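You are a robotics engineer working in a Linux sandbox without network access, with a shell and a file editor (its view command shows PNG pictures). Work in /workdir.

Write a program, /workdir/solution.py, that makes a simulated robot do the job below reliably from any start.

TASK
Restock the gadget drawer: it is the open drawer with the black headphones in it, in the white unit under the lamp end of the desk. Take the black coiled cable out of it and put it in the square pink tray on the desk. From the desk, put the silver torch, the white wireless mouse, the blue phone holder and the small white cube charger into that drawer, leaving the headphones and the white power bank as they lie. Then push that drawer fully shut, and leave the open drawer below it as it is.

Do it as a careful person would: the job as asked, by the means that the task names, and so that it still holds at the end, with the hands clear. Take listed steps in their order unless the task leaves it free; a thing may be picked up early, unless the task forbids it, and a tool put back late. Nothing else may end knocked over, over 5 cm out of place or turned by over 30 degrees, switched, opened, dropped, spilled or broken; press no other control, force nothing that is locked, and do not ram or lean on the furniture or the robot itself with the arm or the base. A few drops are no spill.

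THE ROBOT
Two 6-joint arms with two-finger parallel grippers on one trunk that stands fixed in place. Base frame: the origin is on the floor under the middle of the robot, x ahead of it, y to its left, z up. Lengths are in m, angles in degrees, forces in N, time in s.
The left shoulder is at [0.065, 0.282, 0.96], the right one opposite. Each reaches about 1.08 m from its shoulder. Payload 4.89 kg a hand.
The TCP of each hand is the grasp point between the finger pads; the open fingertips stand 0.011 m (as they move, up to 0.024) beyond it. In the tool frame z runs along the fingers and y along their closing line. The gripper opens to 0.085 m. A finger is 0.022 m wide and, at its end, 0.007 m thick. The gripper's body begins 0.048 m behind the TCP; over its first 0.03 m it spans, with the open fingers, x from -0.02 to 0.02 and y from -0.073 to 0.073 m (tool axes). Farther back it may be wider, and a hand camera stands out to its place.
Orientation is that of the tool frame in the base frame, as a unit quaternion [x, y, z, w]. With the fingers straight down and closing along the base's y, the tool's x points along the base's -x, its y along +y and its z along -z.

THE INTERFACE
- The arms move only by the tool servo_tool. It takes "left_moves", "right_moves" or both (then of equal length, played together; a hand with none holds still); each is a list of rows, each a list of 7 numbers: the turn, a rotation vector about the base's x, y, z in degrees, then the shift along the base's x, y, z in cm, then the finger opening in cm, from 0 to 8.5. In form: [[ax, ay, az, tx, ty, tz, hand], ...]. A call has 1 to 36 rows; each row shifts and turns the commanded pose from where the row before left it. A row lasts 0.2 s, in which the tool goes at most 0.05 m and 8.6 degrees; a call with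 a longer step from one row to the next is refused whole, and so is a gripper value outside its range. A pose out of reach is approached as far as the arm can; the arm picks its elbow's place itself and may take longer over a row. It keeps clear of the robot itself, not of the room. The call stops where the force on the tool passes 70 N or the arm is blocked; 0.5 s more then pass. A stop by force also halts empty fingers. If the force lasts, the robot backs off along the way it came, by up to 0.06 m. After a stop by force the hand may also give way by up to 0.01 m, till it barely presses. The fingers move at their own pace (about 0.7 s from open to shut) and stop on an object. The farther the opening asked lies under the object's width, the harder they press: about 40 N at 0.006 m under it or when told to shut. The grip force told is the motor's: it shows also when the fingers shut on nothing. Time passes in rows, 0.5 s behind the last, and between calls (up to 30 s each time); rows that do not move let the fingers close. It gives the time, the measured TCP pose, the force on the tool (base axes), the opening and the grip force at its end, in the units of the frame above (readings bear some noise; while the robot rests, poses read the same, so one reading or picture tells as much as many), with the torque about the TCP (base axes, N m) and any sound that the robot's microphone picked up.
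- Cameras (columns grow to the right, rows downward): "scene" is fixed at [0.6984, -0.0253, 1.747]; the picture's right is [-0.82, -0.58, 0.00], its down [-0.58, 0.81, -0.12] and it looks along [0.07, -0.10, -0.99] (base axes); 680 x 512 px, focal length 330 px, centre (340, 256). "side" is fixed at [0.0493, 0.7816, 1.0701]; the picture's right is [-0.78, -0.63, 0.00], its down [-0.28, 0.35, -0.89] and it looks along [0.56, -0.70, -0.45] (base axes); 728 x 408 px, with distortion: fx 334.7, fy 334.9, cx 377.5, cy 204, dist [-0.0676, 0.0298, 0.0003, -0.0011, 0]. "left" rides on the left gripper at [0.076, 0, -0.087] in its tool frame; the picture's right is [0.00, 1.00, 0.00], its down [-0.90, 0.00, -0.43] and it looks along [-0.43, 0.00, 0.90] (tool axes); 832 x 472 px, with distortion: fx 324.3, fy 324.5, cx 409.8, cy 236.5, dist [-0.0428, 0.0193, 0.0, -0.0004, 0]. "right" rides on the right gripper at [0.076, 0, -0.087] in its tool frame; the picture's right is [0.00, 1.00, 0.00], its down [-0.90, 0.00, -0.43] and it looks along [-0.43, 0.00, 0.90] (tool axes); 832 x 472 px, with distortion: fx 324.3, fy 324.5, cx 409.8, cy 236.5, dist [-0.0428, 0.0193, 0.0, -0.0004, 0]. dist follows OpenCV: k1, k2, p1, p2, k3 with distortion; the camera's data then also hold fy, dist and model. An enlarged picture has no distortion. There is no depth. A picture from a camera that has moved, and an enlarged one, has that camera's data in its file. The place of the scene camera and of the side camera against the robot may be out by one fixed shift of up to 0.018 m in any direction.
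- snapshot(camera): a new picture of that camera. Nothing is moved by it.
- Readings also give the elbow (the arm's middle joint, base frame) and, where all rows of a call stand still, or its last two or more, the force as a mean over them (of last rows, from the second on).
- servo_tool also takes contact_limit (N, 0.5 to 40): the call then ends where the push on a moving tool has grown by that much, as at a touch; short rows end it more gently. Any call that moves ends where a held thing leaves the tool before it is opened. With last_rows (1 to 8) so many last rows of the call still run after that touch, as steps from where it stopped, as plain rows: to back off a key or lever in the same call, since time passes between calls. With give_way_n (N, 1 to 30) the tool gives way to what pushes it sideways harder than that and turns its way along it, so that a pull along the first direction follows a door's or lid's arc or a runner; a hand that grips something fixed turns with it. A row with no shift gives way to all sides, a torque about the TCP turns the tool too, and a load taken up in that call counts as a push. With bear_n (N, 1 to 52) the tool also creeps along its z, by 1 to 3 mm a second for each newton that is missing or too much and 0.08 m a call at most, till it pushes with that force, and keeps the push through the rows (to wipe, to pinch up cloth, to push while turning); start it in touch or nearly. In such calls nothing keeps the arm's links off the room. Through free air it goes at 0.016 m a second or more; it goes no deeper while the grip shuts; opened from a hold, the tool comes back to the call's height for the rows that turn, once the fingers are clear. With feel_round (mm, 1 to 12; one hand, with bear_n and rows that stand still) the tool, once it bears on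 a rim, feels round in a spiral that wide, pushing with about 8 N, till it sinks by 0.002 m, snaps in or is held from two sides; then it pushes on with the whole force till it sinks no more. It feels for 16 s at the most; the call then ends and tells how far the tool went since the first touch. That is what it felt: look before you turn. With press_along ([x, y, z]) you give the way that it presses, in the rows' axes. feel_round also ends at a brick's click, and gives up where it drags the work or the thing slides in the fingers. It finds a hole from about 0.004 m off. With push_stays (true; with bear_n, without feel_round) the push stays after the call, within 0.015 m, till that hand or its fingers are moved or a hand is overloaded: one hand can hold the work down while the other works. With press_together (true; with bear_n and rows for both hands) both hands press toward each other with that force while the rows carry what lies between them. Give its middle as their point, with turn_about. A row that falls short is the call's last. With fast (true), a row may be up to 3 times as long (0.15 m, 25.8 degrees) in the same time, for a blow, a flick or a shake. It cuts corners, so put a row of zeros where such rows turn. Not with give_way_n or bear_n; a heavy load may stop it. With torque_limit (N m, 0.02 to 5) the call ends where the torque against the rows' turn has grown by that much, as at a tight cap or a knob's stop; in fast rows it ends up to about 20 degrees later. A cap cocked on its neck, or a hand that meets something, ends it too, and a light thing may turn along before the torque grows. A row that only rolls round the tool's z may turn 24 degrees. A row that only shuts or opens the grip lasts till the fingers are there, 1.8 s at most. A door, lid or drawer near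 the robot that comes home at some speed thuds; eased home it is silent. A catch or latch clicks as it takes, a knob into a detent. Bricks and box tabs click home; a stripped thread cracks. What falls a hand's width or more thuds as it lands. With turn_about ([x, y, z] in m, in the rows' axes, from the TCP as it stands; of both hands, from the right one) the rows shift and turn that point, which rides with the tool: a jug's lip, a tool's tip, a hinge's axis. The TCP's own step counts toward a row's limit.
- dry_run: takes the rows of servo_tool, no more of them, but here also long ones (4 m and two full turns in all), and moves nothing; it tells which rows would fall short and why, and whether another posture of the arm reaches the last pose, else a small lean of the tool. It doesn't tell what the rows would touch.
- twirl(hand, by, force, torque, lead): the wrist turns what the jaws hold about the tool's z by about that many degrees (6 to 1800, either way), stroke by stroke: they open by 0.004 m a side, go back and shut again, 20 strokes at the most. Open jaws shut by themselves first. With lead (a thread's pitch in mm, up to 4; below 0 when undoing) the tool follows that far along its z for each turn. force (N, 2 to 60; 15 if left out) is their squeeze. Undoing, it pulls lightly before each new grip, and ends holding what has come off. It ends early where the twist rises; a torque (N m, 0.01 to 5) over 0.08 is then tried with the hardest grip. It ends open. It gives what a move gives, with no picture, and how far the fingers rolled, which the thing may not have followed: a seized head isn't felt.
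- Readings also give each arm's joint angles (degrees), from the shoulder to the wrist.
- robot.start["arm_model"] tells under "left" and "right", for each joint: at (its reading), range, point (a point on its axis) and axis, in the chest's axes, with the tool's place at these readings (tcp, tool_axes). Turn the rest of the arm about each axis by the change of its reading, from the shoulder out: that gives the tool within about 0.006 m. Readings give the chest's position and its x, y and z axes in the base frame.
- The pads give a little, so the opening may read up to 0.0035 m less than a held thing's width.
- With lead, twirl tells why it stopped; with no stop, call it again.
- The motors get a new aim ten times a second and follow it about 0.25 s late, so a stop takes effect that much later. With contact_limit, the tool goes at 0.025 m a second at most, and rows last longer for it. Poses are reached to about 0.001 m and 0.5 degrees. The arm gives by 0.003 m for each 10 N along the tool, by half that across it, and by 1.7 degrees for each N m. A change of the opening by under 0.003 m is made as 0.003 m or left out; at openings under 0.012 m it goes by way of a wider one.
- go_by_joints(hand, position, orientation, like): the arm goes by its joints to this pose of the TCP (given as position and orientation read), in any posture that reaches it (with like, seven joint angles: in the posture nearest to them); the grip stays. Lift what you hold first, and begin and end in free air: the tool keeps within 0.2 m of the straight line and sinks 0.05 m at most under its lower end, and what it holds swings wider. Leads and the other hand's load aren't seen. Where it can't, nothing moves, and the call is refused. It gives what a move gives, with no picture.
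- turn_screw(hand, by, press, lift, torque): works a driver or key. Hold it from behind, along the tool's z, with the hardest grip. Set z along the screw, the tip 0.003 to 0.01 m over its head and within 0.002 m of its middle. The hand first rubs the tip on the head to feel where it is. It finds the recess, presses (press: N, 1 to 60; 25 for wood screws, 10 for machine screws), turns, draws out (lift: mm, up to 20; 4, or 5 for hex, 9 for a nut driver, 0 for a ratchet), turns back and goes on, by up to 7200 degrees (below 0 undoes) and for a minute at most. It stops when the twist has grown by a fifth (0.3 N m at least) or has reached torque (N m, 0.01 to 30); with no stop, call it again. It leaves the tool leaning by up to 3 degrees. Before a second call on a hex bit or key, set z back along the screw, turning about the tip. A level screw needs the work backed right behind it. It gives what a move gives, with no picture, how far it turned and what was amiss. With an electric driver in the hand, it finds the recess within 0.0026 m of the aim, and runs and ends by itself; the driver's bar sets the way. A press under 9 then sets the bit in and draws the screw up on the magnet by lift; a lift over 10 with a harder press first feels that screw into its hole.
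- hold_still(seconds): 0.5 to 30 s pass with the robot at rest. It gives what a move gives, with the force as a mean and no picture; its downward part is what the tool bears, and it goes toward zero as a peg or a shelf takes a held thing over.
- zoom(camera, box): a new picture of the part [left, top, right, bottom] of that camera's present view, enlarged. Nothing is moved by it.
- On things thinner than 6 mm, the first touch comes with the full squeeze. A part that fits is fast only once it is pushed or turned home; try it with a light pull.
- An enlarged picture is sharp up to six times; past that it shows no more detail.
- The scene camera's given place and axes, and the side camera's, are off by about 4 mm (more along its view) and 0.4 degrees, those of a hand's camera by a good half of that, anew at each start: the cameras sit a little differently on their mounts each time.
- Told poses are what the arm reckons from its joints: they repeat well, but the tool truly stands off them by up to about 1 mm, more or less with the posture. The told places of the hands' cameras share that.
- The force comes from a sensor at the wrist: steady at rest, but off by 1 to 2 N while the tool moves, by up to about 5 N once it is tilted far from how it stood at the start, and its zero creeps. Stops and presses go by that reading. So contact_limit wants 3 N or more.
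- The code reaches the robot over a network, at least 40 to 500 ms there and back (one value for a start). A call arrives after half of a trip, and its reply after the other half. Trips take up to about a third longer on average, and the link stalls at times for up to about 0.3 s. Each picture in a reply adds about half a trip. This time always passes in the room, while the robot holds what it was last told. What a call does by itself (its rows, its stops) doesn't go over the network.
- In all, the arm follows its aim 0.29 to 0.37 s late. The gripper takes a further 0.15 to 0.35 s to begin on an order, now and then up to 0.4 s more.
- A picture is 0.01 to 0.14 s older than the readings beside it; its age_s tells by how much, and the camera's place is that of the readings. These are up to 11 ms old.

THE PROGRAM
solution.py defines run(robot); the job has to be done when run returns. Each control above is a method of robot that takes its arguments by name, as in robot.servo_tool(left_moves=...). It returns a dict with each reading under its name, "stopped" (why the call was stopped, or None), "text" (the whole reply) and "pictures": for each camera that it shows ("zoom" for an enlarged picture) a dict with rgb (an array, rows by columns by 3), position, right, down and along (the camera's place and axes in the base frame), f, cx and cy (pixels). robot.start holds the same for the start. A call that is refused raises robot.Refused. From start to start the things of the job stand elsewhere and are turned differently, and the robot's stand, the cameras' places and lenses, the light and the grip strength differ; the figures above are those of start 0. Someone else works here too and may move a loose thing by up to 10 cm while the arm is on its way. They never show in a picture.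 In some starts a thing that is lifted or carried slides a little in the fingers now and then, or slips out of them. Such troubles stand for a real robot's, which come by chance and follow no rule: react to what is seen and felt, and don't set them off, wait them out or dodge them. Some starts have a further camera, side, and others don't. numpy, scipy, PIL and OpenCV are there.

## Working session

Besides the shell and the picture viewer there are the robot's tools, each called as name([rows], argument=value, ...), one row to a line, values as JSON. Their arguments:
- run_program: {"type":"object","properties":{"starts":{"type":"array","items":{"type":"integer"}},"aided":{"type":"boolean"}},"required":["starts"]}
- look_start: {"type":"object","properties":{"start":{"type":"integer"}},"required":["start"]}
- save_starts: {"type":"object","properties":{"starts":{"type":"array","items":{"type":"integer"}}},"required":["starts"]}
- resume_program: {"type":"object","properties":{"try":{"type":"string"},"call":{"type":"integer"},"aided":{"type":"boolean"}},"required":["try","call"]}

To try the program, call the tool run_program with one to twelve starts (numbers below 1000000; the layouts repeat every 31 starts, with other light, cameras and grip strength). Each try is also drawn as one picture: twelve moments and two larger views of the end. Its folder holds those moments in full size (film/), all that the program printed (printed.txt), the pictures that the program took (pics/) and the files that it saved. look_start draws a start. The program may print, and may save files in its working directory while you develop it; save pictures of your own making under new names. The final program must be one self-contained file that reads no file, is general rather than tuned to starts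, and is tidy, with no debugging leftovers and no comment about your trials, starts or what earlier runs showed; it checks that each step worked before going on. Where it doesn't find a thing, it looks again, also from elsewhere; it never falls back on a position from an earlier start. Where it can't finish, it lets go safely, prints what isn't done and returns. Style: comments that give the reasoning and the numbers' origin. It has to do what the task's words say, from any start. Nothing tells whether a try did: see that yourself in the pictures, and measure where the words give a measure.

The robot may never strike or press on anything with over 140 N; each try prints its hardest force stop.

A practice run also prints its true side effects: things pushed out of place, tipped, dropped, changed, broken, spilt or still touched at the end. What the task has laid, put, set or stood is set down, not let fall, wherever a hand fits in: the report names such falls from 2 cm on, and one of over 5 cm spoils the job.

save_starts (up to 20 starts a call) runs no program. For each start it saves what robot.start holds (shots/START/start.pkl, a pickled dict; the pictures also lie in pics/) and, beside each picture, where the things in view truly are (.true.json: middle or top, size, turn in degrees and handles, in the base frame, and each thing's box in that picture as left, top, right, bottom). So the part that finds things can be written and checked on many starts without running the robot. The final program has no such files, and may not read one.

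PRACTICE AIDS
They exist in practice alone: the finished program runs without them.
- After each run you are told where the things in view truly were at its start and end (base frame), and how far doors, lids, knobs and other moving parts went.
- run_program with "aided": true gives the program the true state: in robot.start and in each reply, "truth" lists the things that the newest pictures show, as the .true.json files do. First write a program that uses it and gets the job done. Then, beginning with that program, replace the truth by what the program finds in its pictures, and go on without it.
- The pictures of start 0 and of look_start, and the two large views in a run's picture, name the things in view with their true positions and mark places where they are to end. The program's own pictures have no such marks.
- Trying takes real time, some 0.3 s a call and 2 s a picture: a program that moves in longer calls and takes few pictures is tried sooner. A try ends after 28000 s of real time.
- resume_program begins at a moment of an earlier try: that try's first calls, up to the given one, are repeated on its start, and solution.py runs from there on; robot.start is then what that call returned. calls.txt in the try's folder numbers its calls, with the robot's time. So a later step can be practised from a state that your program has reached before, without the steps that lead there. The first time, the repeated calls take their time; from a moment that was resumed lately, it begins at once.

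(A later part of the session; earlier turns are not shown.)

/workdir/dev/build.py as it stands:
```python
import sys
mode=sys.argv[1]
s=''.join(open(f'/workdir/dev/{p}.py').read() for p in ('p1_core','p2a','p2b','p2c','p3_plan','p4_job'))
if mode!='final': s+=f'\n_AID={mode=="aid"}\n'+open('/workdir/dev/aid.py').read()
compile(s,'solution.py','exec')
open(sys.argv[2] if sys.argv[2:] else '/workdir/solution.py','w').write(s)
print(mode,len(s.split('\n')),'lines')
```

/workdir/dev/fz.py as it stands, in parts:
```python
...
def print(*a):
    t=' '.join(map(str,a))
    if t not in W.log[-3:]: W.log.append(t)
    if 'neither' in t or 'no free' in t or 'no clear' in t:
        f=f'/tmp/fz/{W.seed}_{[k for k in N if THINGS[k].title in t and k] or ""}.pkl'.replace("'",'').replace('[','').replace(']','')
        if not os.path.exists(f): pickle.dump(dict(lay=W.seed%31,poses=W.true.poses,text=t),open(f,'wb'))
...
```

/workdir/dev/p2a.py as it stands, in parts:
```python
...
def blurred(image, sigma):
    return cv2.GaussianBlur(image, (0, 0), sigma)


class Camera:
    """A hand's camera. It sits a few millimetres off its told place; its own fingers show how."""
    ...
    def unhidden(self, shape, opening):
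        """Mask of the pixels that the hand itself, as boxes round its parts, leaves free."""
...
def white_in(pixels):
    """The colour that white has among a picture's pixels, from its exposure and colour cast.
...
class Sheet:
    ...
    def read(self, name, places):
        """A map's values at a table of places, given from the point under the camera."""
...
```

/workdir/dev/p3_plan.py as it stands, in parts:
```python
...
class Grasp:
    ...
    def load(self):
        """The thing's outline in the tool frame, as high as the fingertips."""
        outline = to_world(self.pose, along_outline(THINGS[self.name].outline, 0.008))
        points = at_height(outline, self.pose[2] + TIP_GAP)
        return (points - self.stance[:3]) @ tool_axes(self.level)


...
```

save_starts(starts=[1040,1041,1042,1043,1044,1045,1046,1047,1048,1049,1050,1051,1052,1053,1054,1055,1056,1057,1058,1059])

```text
shots/1040: start.pkl, pics/000_scene.true.json, pics/000_right.true.json, pics/000_left.true.json, pics/000_side.true.json
shots/1041: start.pkl, pics/000_scene.true.json, pics/000_right.true.json, pics/000_left.true.json, pics/000_side.true.json
shots/1042: start.pkl, pics/000_scene.true.json, pics/000_right.true.json, pics/000_left.true.json, pics/000_side.true.json
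shots/1043: start.pkl, pics/000_scene.true.json, pics/000_right.true.json, pics/000_left.true.json, pics/000_side.true.json
shots/1044: start.pkl, pics/000_scene.true.json, pics/000_right.true.json, pics/000_left.true.json, pics/000_side.true.json
shots/1045: start.pkl, pics/000_scene.true.json, pics/000_right.true.json, pics/000_left.true.json, pics/000_side.true.json
shots/1046: start.pkl, pics/000_scene.true.json, pics/000_right.true.json, pics/000_left.true.json, pics/000_side.true.json
shots/1047: start.pkl, pics/000_scene.true.json, pics/000_right.true.json, pics/000_left.true.json, pics/000_side.true.json
shots/1048: start.pkl, pics/000_scene.true.json, pics/000_right.true.json, pics/000_left.true.json, pics/000_side.true.json
shots/1049: start.pkl, pics/000_scene.true.json, pics/000_right.true.json, pics/000_left.true.json, pics/000_side.true.json
shots/1050: start.pkl, pics/000_scene.true.json, pics/000_right.true.json, pics/000_left.true.json, pics/000_side.true.json
shots/1051: start.pkl, pics/000_scene.true.json, pics/000_right.true.json, pics/000_left.true.json, pics/000_side.true.json
shots/1052: start.pkl, pics/000_scene.true.json, pics/000_right.true.json, pics/000_left.true.json, pics/000_side.true.json
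shots/1053: start.pkl, pics/000_scene.true.json, pics/000_right.true.json, pics/000_left.true.json, pics/000_side.true.json
shots/1054: start.pkl, pics/000_scene.true.json, pics/000_right.true.json, pics/000_left.true.json, pics/000_side.true.json
shots/1055: start.pkl, pics/000_scene.true.json, pics/000_right.true.json, pics/000_left.true.json, pics/000_side.true.json
shots/1056: start.pkl, pics/000_scene.true.json, pics/000_right.true.json, pics/000_left.true.json, pics/000_side.true.json
shots/1057: start.pkl, pics/000_scene.true.json, pics/000_right.true.json, pics/000_left.true.json, pics/000_side.true.json
shots/1058: start.pkl, pics/000_scene.true.json, pics/000_right.true.json, pics/000_left.true.json, pics/000_side.true.json
shots/1059: start.pkl, pics/000_scene.true.json, pics/000_right.true.json, pics/000_left.true.json, pics/000_side.true.json
```

save_starts(starts=[1060,1061,1062,1063,1064,1065,1066,1067,1068,1069,1070,1071,1072,1073,1074,1075,1076,1077,1078,1079])

```text
shots/1060: start.pkl, pics/000_scene.true.json, pics/000_right.true.json, pics/000_left.true.json, pics/000_side.true.json
shots/1061: start.pkl, pics/000_scene.true.json, pics/000_right.true.json, pics/000_left.true.json, pics/000_side.true.json
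shots/1062: start.pkl, pics/000_scene.true.json, pics/000_right.true.json, pics/000_left.true.json, pics/000_side.true.json
shots/1063: start.pkl, pics/000_scene.true.json, pics/000_right.true.json, pics/000_left.true.json, pics/000_side.true.json
shots/1064: start.pkl, pics/000_scene.true.json, pics/000_right.true.json, pics/000_left.true.json, pics/000_side.true.json
shots/1065: start.pkl, pics/000_scene.true.json, pics/000_right.true.json, pics/000_left.true.json, pics/000_side.true.json
shots/1066: start.pkl, pics/000_scene.true.json, pics/000_right.true.json, pics/000_left.true.json, pics/000_side.true.json
shots/1067: start.pkl, pics/000_scene.true.json, pics/000_right.true.json, pics/000_left.true.json, pics/000_side.true.json
shots/1068: start.pkl, pics/000_scene.true.json, pics/000_right.true.json, pics/000_left.true.json, pics/000_side.true.json
shots/1069: start.pkl, pics/000_scene.true.json, pics/000_right.true.json, pics/000_left.true.json, pics/000_side.true.json
shots/1070: start.pkl, pics/000_scene.true.json, pics/000_right.true.json, pics/000_left.true.json, pics/000_side.true.json
shots/1071: start.pkl, pics/000_scene.true.json, pics/000_right.true.json, pics/000_left.true.json, pics/000_side.true.json
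shots/1072: start.pkl, pics/000_scene.true.json, pics/000_right.true.json, pics/000_left.true.json, pics/000_side.true.json
shots/1073: start.pkl, pics/000_scene.true.json, pics/000_right.true.json, pics/000_left.true.json, pics/000_side.true.json
shots/1074: start.pkl, pics/000_scene.true.json, pics/000_right.true.json, pics/000_left.true.json, pics/000_side.true.json
shots/1075: start.pkl, pics/000_scene.true.json, pics/000_right.true.json, pics/000_left.true.json, pics/000_side.true.json
shots/1076: start.pkl, pics/000_scene.true.json, pics/000_right.true.json, pics/000_left.true.json, pics/000_side.true.json
shots/1077: start.pkl, pics/000_scene.true.json, pics/000_right.true.json, pics/000_left.true.json, pics/000_side.true.json
shots/1078: start.pkl, pics/000_scene.true.json, pics/000_right.true.json, pics/000_left.true.json, pics/000_side.true.json
shots/1079: start.pkl, pics/000_scene.true.json, pics/000_right.true.json, pics/000_left.true.json, pics/000_side.true.json
```

save_starts(starts=[1080,1081,1082,1083,1084,1085,1086,1087,1088,1089,1090,1091,1092,1093,1094,1095,1096,1097,1098,1099])

```text
shots/1080: start.pkl, pics/000_scene.true.json, pics/000_right.true.json, pics/000_left.true.json, pics/000_side.true.json
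shots/1081: start.pkl, pics/000_scene.true.json, pics/000_right.true.json, pics/000_left.true.json, pics/000_side.true.json
shots/1082: start.pkl, pics/000_scene.true.json, pics/000_right.true.json, pics/000_left.true.json, pics/000_side.true.json
shots/1083: start.pkl, pics/000_scene.true.json, pics/000_right.true.json, pics/000_left.true.json, pics/000_side.true.json
shots/1084: start.pkl, pics/000_scene.true.json, pics/000_right.true.json, pics/000_left.true.json, pics/000_side.true.json
shots/1085: start.pkl, pics/000_scene.true.json, pics/000_right.true.json, pics/000_left.true.json, pics/000_side.true.json
shots/1086: start.pkl, pics/000_scene.true.json, pics/000_right.true.json, pics/000_left.true.json, pics/000_side.true.json
shots/1087: start.pkl, pics/000_scene.true.json, pics/000_right.true.json, pics/000_left.true.json, pics/000_side.true.json
shots/1088: start.pkl, pics/000_scene.true.json, pics/000_right.true.json, pics/000_left.true.json, pics/000_side.true.json
shots/1089: start.pkl, pics/000_scene.true.json, pics/000_right.true.json, pics/000_left.true.json, pics/000_side.true.json
shots/1090: start.pkl, pics/000_scene.true.json, pics/000_right.true.json, pics/000_left.true.json, pics/000_side.true.json
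shots/1091: start.pkl, pics/000_scene.true.json, pics/000_right.true.json, pics/000_left.true.json, pics/000_side.true.json
shots/1092: start.pkl, pics/000_scene.true.json, pics/000_right.true.json, pics/000_left.true.json, pics/000_side.true.json
shots/1093: start.pkl, pics/000_scene.true.json, pics/000_right.true.json, pics/000_left.true.json, pics/000_side.true.json
shots/1094: start.pkl, pics/000_scene.true.json, pics/000_right.true.json, pics/000_left.true.json, pics/000_side.true.json
shots/1095: start.pkl, pics/000_scene.true.json, pics/000_right.true.json, pics/000_left.true.json, pics/000_side.true.json
shots/1096: start.pkl, pics/000_scene.true.json, pics/000_right.true.json, pics/000_left.true.json, pics/000_side.true.json
shots/1097: start.pkl, pics/000_scene.true.json, pics/000_right.true.json, pics/000_left.true.json, pics/000_side.true.json
shots/1098: start.pkl, pics/000_scene.true.json, pics/000_right.true.json, pics/000_left.true.json, pics/000_side.true.json
shots/1099: start.pkl, pics/000_scene.true.json, pics/000_right.true.json, pics/000_left.true.json, pics/000_side.true.json
```

save_starts(starts=[1100,1101,1102,1103,1104,1105,1106,1107,1108,1109,1110,1111,1112,1113,1114,1115,1116,1117,1118,1119])

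```text
shots/1100: start.pkl, pics/000_scene.true.json, pics/000_right.true.json, pics/000_left.true.json, pics/000_side.true.json
shots/1101: start.pkl, pics/000_scene.true.json, pics/000_right.true.json, pics/000_left.true.json, pics/000_side.true.json
shots/1102: start.pkl, pics/000_scene.true.json, pics/000_right.true.json, pics/000_left.true.json, pics/000_side.true.json
shots/1103: start.pkl, pics/000_scene.true.json, pics/000_right.true.json, pics/000_left.true.json, pics/000_side.true.json
shots/1104: start.pkl, pics/000_scene.true.json, pics/000_right.true.json, pics/000_left.true.json, pics/000_side.true.json
shots/1105: start.pkl, pics/000_scene.true.json, pics/000_right.true.json, pics/000_left.true.json, pics/000_side.true.json
shots/1106: start.pkl, pics/000_scene.true.json, pics/000_right.true.json, pics/000_left.true.json, pics/000_side.true.json
shots/1107: start.pkl, pics/000_scene.true.json, pics/000_right.true.json, pics/000_left.true.json, pics/000_side.true.json
shots/1108: start.pkl, pics/000_scene.true.json, pics/000_right.true.json, pics/000_left.true.json, pics/000_side.true.json
shots/1109: start.pkl, pics/000_scene.true.json, pics/000_right.true.json, pics/000_left.true.json, pics/000_side.true.json
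shots/1110: start.pkl, pics/000_scene.true.json, pics/000_right.true.json, pics/000_left.true.json, pics/000_side.true.json
shots/1111: start.pkl, pics/000_scene.true.json, pics/000_right.true.json, pics/000_left.true.json, pics/000_side.true.json
shots/1112: start.pkl, pics/000_scene.true.json, pics/000_right.true.json, pics/000_left.true.json, pics/000_side.true.json
shots/1113: start.pkl, pics/000_scene.true.json, pics/000_right.true.json, pics/000_left.true.json, pics/000_side.true.json
shots/1114: start.pkl, pics/000_scene.true.json, pics/000_right.true.json, pics/000_left.true.json, pics/000_side.true.json
shots/1115: start.pkl, pics/000_scene.true.json, pics/000_right.true.json, pics/000_left.true.json, pics/000_side.true.json
shots/1116: start.pkl, pics/000_scene.true.json, pics/000_right.true.json, pics/000_left.true.json, pics/000_side.true.json
shots/1117: start.pkl, pics/000_scene.true.json, pics/000_right.true.json, pics/000_left.true.json, pics/000_side.true.json
shots/1118: start.pkl, pics/000_scene.true.json, pics/000_right.true.json, pics/000_left.true.json, pics/000_side.true.json
shots/1119: start.pkl, pics/000_scene.true.json, pics/000_right.true.json, pics/000_left.true.json, pics/000_side.true.json
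```

save_starts(starts=[1120,1121,1122,1123,1124,1125,1126,1127,1128,1129,1130,1131,1132,1133,1134,1135,1136,1137,1138,1139])

```text
shots/1120: start.pkl, pics/000_scene.true.json, pics/000_right.true.json, pics/000_left.true.json, pics/000_side.true.json
shots/1121: start.pkl, pics/000_scene.true.json, pics/000_right.true.json, pics/000_left.true.json, pics/000_side.true.json
shots/1122: start.pkl, pics/000_scene.true.json, pics/000_right.true.json, pics/000_left.true.json, pics/000_side.true.json
shots/1123: start.pkl, pics/000_scene.true.json, pics/000_right.true.json, pics/000_left.true.json, pics/000_side.true.json
shots/1124: start.pkl, pics/000_scene.true.json, pics/000_right.true.json, pics/000_left.true.json, pics/000_side.true.json
shots/1125: start.pkl, pics/000_scene.true.json, pics/000_right.true.json, pics/000_left.true.json, pics/000_side.true.json
shots/1126: start.pkl, pics/000_scene.true.json, pics/000_right.true.json, pics/000_left.true.json, pics/000_side.true.json
shots/1127: start.pkl, pics/000_scene.true.json, pics/000_right.true.json, pics/000_left.true.json, pics/000_side.true.json
shots/1128: start.pkl, pics/000_scene.true.json, pics/000_right.true.json, pics/000_left.true.json, pics/000_side.true.json
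shots/1129: start.pkl, pics/000_scene.true.json, pics/000_right.true.json, pics/000_left.true.json, pics/000_side.true.json
shots/1130: start.pkl, pics/000_scene.true.json, pics/000_right.true.json, pics/000_left.true.json, pics/000_side.true.json
shots/1131: start.pkl, pics/000_scene.true.json, pics/000_right.true.json, pics/000_left.true.json, pics/000_side.true.json
shots/1132: start.pkl, pics/000_scene.true.json, pics/000_right.true.json, pics/000_left.true.json, pics/000_side.true.json
shots/1133: start.pkl, pics/000_scene.true.json, pics/000_right.true.json, pics/000_left.true.json
shots/1134: start.pkl, pics/000_scene.true.json, pics/000_right.true.json, pics/000_left.true.json, pics/000_side.true.json
shots/1135: start.pkl, pics/000_scene.true.json, pics/000_right.true.json, pics/000_left.true.json, pics/000_side.true.json
shots/1136: start.pkl, pics/000_scene.true.json, pics/000_right.true.json, pics/000_left.true.json, pics/000_side.true.json
shots/1137: start.pkl, pics/000_scene.true.json, pics/000_right.true.json, pics/000_left.true.json, pics/000_side.true.json
shots/1138: start.pkl, pics/000_scene.true.json, pics/000_right.true.json, pics/000_left.true.json, pics/000_side.true.json
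shots/1139: start.pkl, pics/000_scene.true.json, pics/000_right.true.json, pics/000_left.true.json, pics/000_side.true.json
```

save_starts(starts=[1140,1141,1142,1143,1144,1145,1146,1147,1148,1149,1150,1151,1152,1153,1154,1155,1156,1157,1158,1159])

```text
shots/1140: start.pkl, pics/000_scene.true.json, pics/000_right.true.json, pics/000_left.true.json, pics/000_side.true.json
shots/1141: start.pkl, pics/000_scene.true.json, pics/000_right.true.json, pics/000_left.true.json, pics/000_side.true.json
shots/1142: start.pkl, pics/000_scene.true.json, pics/000_right.true.json, pics/000_left.true.json, pics/000_side.true.json
shots/1143: start.pkl, pics/000_scene.true.json, pics/000_right.true.json, pics/000_left.true.json, pics/000_side.true.json
shots/1144: start.pkl, pics/000_scene.true.json, pics/000_right.true.json, pics/000_left.true.json, pics/000_side.true.json
shots/1145: start.pkl, pics/000_scene.true.json, pics/000_right.true.json, pics/000_left.true.json, pics/000_side.true.json
shots/1146: start.pkl, pics/000_scene.true.json, pics/000_right.true.json, pics/000_left.true.json, pics/000_side.true.json
shots/1147: start.pkl, pics/000_scene.true.json, pics/000_right.true.json, pics/000_left.true.json, pics/000_side.true.json
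shots/1148: start.pkl, pics/000_scene.true.json, pics/000_right.true.json, pics/000_left.true.json, pics/000_side.true.json
shots/1149: start.pkl, pics/000_scene.true.json, pics/000_right.true.json, pics/000_left.true.json, pics/000_side.true.json
shots/1150: start.pkl, pics/000_scene.true.json, pics/000_right.true.json, pics/000_left.true.json, pics/000_side.true.json
shots/1151: start.pkl, pics/000_scene.true.json, pics/000_right.true.json, pics/000_left.true.json, pics/000_side.true.json
shots/1152: start.pkl, pics/000_scene.true.json, pics/000_right.true.json, pics/000_left.true.json, pics/000_side.true.json
shots/1153: start.pkl, pics/000_scene.true.json, pics/000_right.true.json, pics/000_left.true.json, pics/000_side.true.json
shots/1154: start.pkl, pics/000_scene.true.json, pics/000_right.true.json, pics/000_left.true.json, pics/000_side.true.json
shots/1155: start.pkl, pics/000_scene.true.json, pics/000_right.true.json, pics/000_left.true.json, pics/000_side.true.json
shots/1156: start.pkl, pics/000_scene.true.json, pics/000_right.true.json, pics/000_left.true.json, pics/000_side.true.json
shots/1157: start.pkl, pics/000_scene.true.json, pics/000_right.true.json, pics/000_left.true.json, pics/000_side.true.json
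shots/1158: start.pkl, pics/000_scene.true.json, pics/000_right.true.json, pics/000_left.true.json, pics/000_side.true.json
shots/1159: start.pkl, pics/000_scene.true.json, pics/000_right.true.json, pics/000_left.true.json, pics/000_side.true.json
```

```bash
cd /workdir; export OMP_NUM_THREADS=1; grep -n "white_in" dev/p2a.py; ls shots | wc -l; cat > dev/t35.py <<'E'
"""camera statistics of saved starts"""
import os; os.environ['LAST']='31'
exec(open('/workdir/dev/vt.py').read())
R=[]
def stats(p):
    rgb=p['rgb'].astype(np.float32); m=Camera(p).unhidden(rgb.shape[:2],.085)
    w=white_in(rgb[::4,::4][m[::4,::4]>0]); g=rgb.mean(2); ok=(m>0)&(g>120)&(g<240)
    noise=np.median(abs(g-cv2.medianBlur(g,3))[ok]) if ok.any() else 0
    noise=np.percentile(abs(g-blurred(g,1))[ok],50)
    a=np.hypot(cv2.Sobel(g,-1,1,0),cv2.Sobel(g,-1,0,1)); g2=blurred(g,1.5); b=np.hypot(cv2.Sobel(g2,-1,1,0),cv2.Sobel(g2,-1,0,1))
    e=b>np.percentile(b,99); sharp=np.median(a[e]/b[e])
    return [w.mean(),(w[2]-w[0])/w.mean(),(w[1]-(w[0]+w[2])/2)/w.mean(),(rgb.min(2)>=250)[m>0].mean(),noise,sharp]
for s in range(1000,1160):
    st=pickle.load(open(f'/workdir/shots/{s}/start.pkl','rb'))
    for k,c in enumerate(('left','right')): R.append([s,k]+stats(st['pictures'][c]))
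R=np.array(R); np.save('/tmp/camstats.npy',R)
for k,c in enumerate(('left','right')):
    A=R[R[:,1]==k]; print(c)
    for j,n in enumerate('level blue green burnt noise sharp'.split(),2):
        o=np.argsort(A[:,j]); print('  ',n,np.percentile(A[:,j],[5,50,95]).round(3),'low',[(int(A[i,0]),round(float(A[i,j]),3)) for i in o[:3]],'high',[(int(A[i,0]),round(float(A[i,j]),3)) for i in o[::-1][:4]])
E
python3 dev/t35.py
```

```text
84:def white_in(pixels):
112:        balanced = rgb / white_in(rgb[::4, ::4][self.unhidden[::4, ::4] > 0])
191
left
   level [189.005 215.477 249.235] low [(1092, 172.863), (1153, 174.985), (1120, 184.039)] high [(1108, 253.915), (1139, 253.911), (1022, 253.026), (1038, 252.097)]
   blue [-0.096 -0.007  0.081] low [(1093, -0.252), (1153, -0.139), (1119, -0.127)] high [(1081, 0.173), (1060, 0.104), (1015, 0.101), (1157, 0.091)]
   green [-0.034 -0.02  -0.004] low [(1093, -0.072), (1055, -0.043), (1103, -0.042)] high [(1128, 0.006), (1073, 0.003), (1125, 0.002), (1078, 0.002)]
   burnt [0.    0.    0.165] low [(1001, 0.0), (1002, 0.0), (1006, 0.0)] high [(1139, 0.225), (1108, 0.217), (1022, 0.201), (1018, 0.197)]
   noise [0.733 1.191 1.805] low [(1065, 0.667), (1109, 0.669), (1053, 0.676)] high [(1050, 2.244), (1140, 2.201), (1074, 2.098), (1038, 2.095)]
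   sharp [1.516 1.741 2.009] low [(1112, 1.479), (1005, 1.484), (1128, 1.485)] high [(1121, 2.072), (1050, 2.061), (1122, 2.026), (1113, 2.017)]
right
   level [183.934 215.921 247.389] low [(1133, 167.966), (1017, 172.036), (1100, 172.938)] high [(1143, 254.888), (1041, 254.239), (1140, 253.959), (1107, 253.808)]
   blue [-0.093 -0.003  0.077] low [(1012, -0.144), (1149, -0.136), (1035, -0.126)] high [(1062, 0.143), (1023, 0.126), (1135, 0.11), (1055, 0.104)]
   green [-0.037 -0.021 -0.006] low [(1010, -0.063), (1041, -0.045), (1048, -0.043)] high [(1062, 0.005), (1097, -0.0), (1143, -0.001), (1070, -0.002)]
   burnt [0.    0.003 0.168] low [(1004, 0.0), (1013, 0.0), (1015, 0.0)] high [(1143, 0.546), (1041, 0.341), (1140, 0.331), (1107, 0.295)]
   noise [0.703 1.142 2.001] low [(1017, 0.555), (1152, 0.562), (1072, 0.566)] high [(1041, 3.352), (1067, 2.648), (1143, 2.509), (1140, 2.296)]
   sharp [1.477 1.727 1.968] low [(1124, 1.45), (1105, 1.452), (1003, 1.463)] high [(1041, 2.054), (1096, 2.044), (1006, 2.013), (1070, 2.008)]
```

```bash
cd /workdir; cp dev/p[1234]*.py dev/bak5/; python3 dev/build.py log
```

```text
log 2226 lines
```

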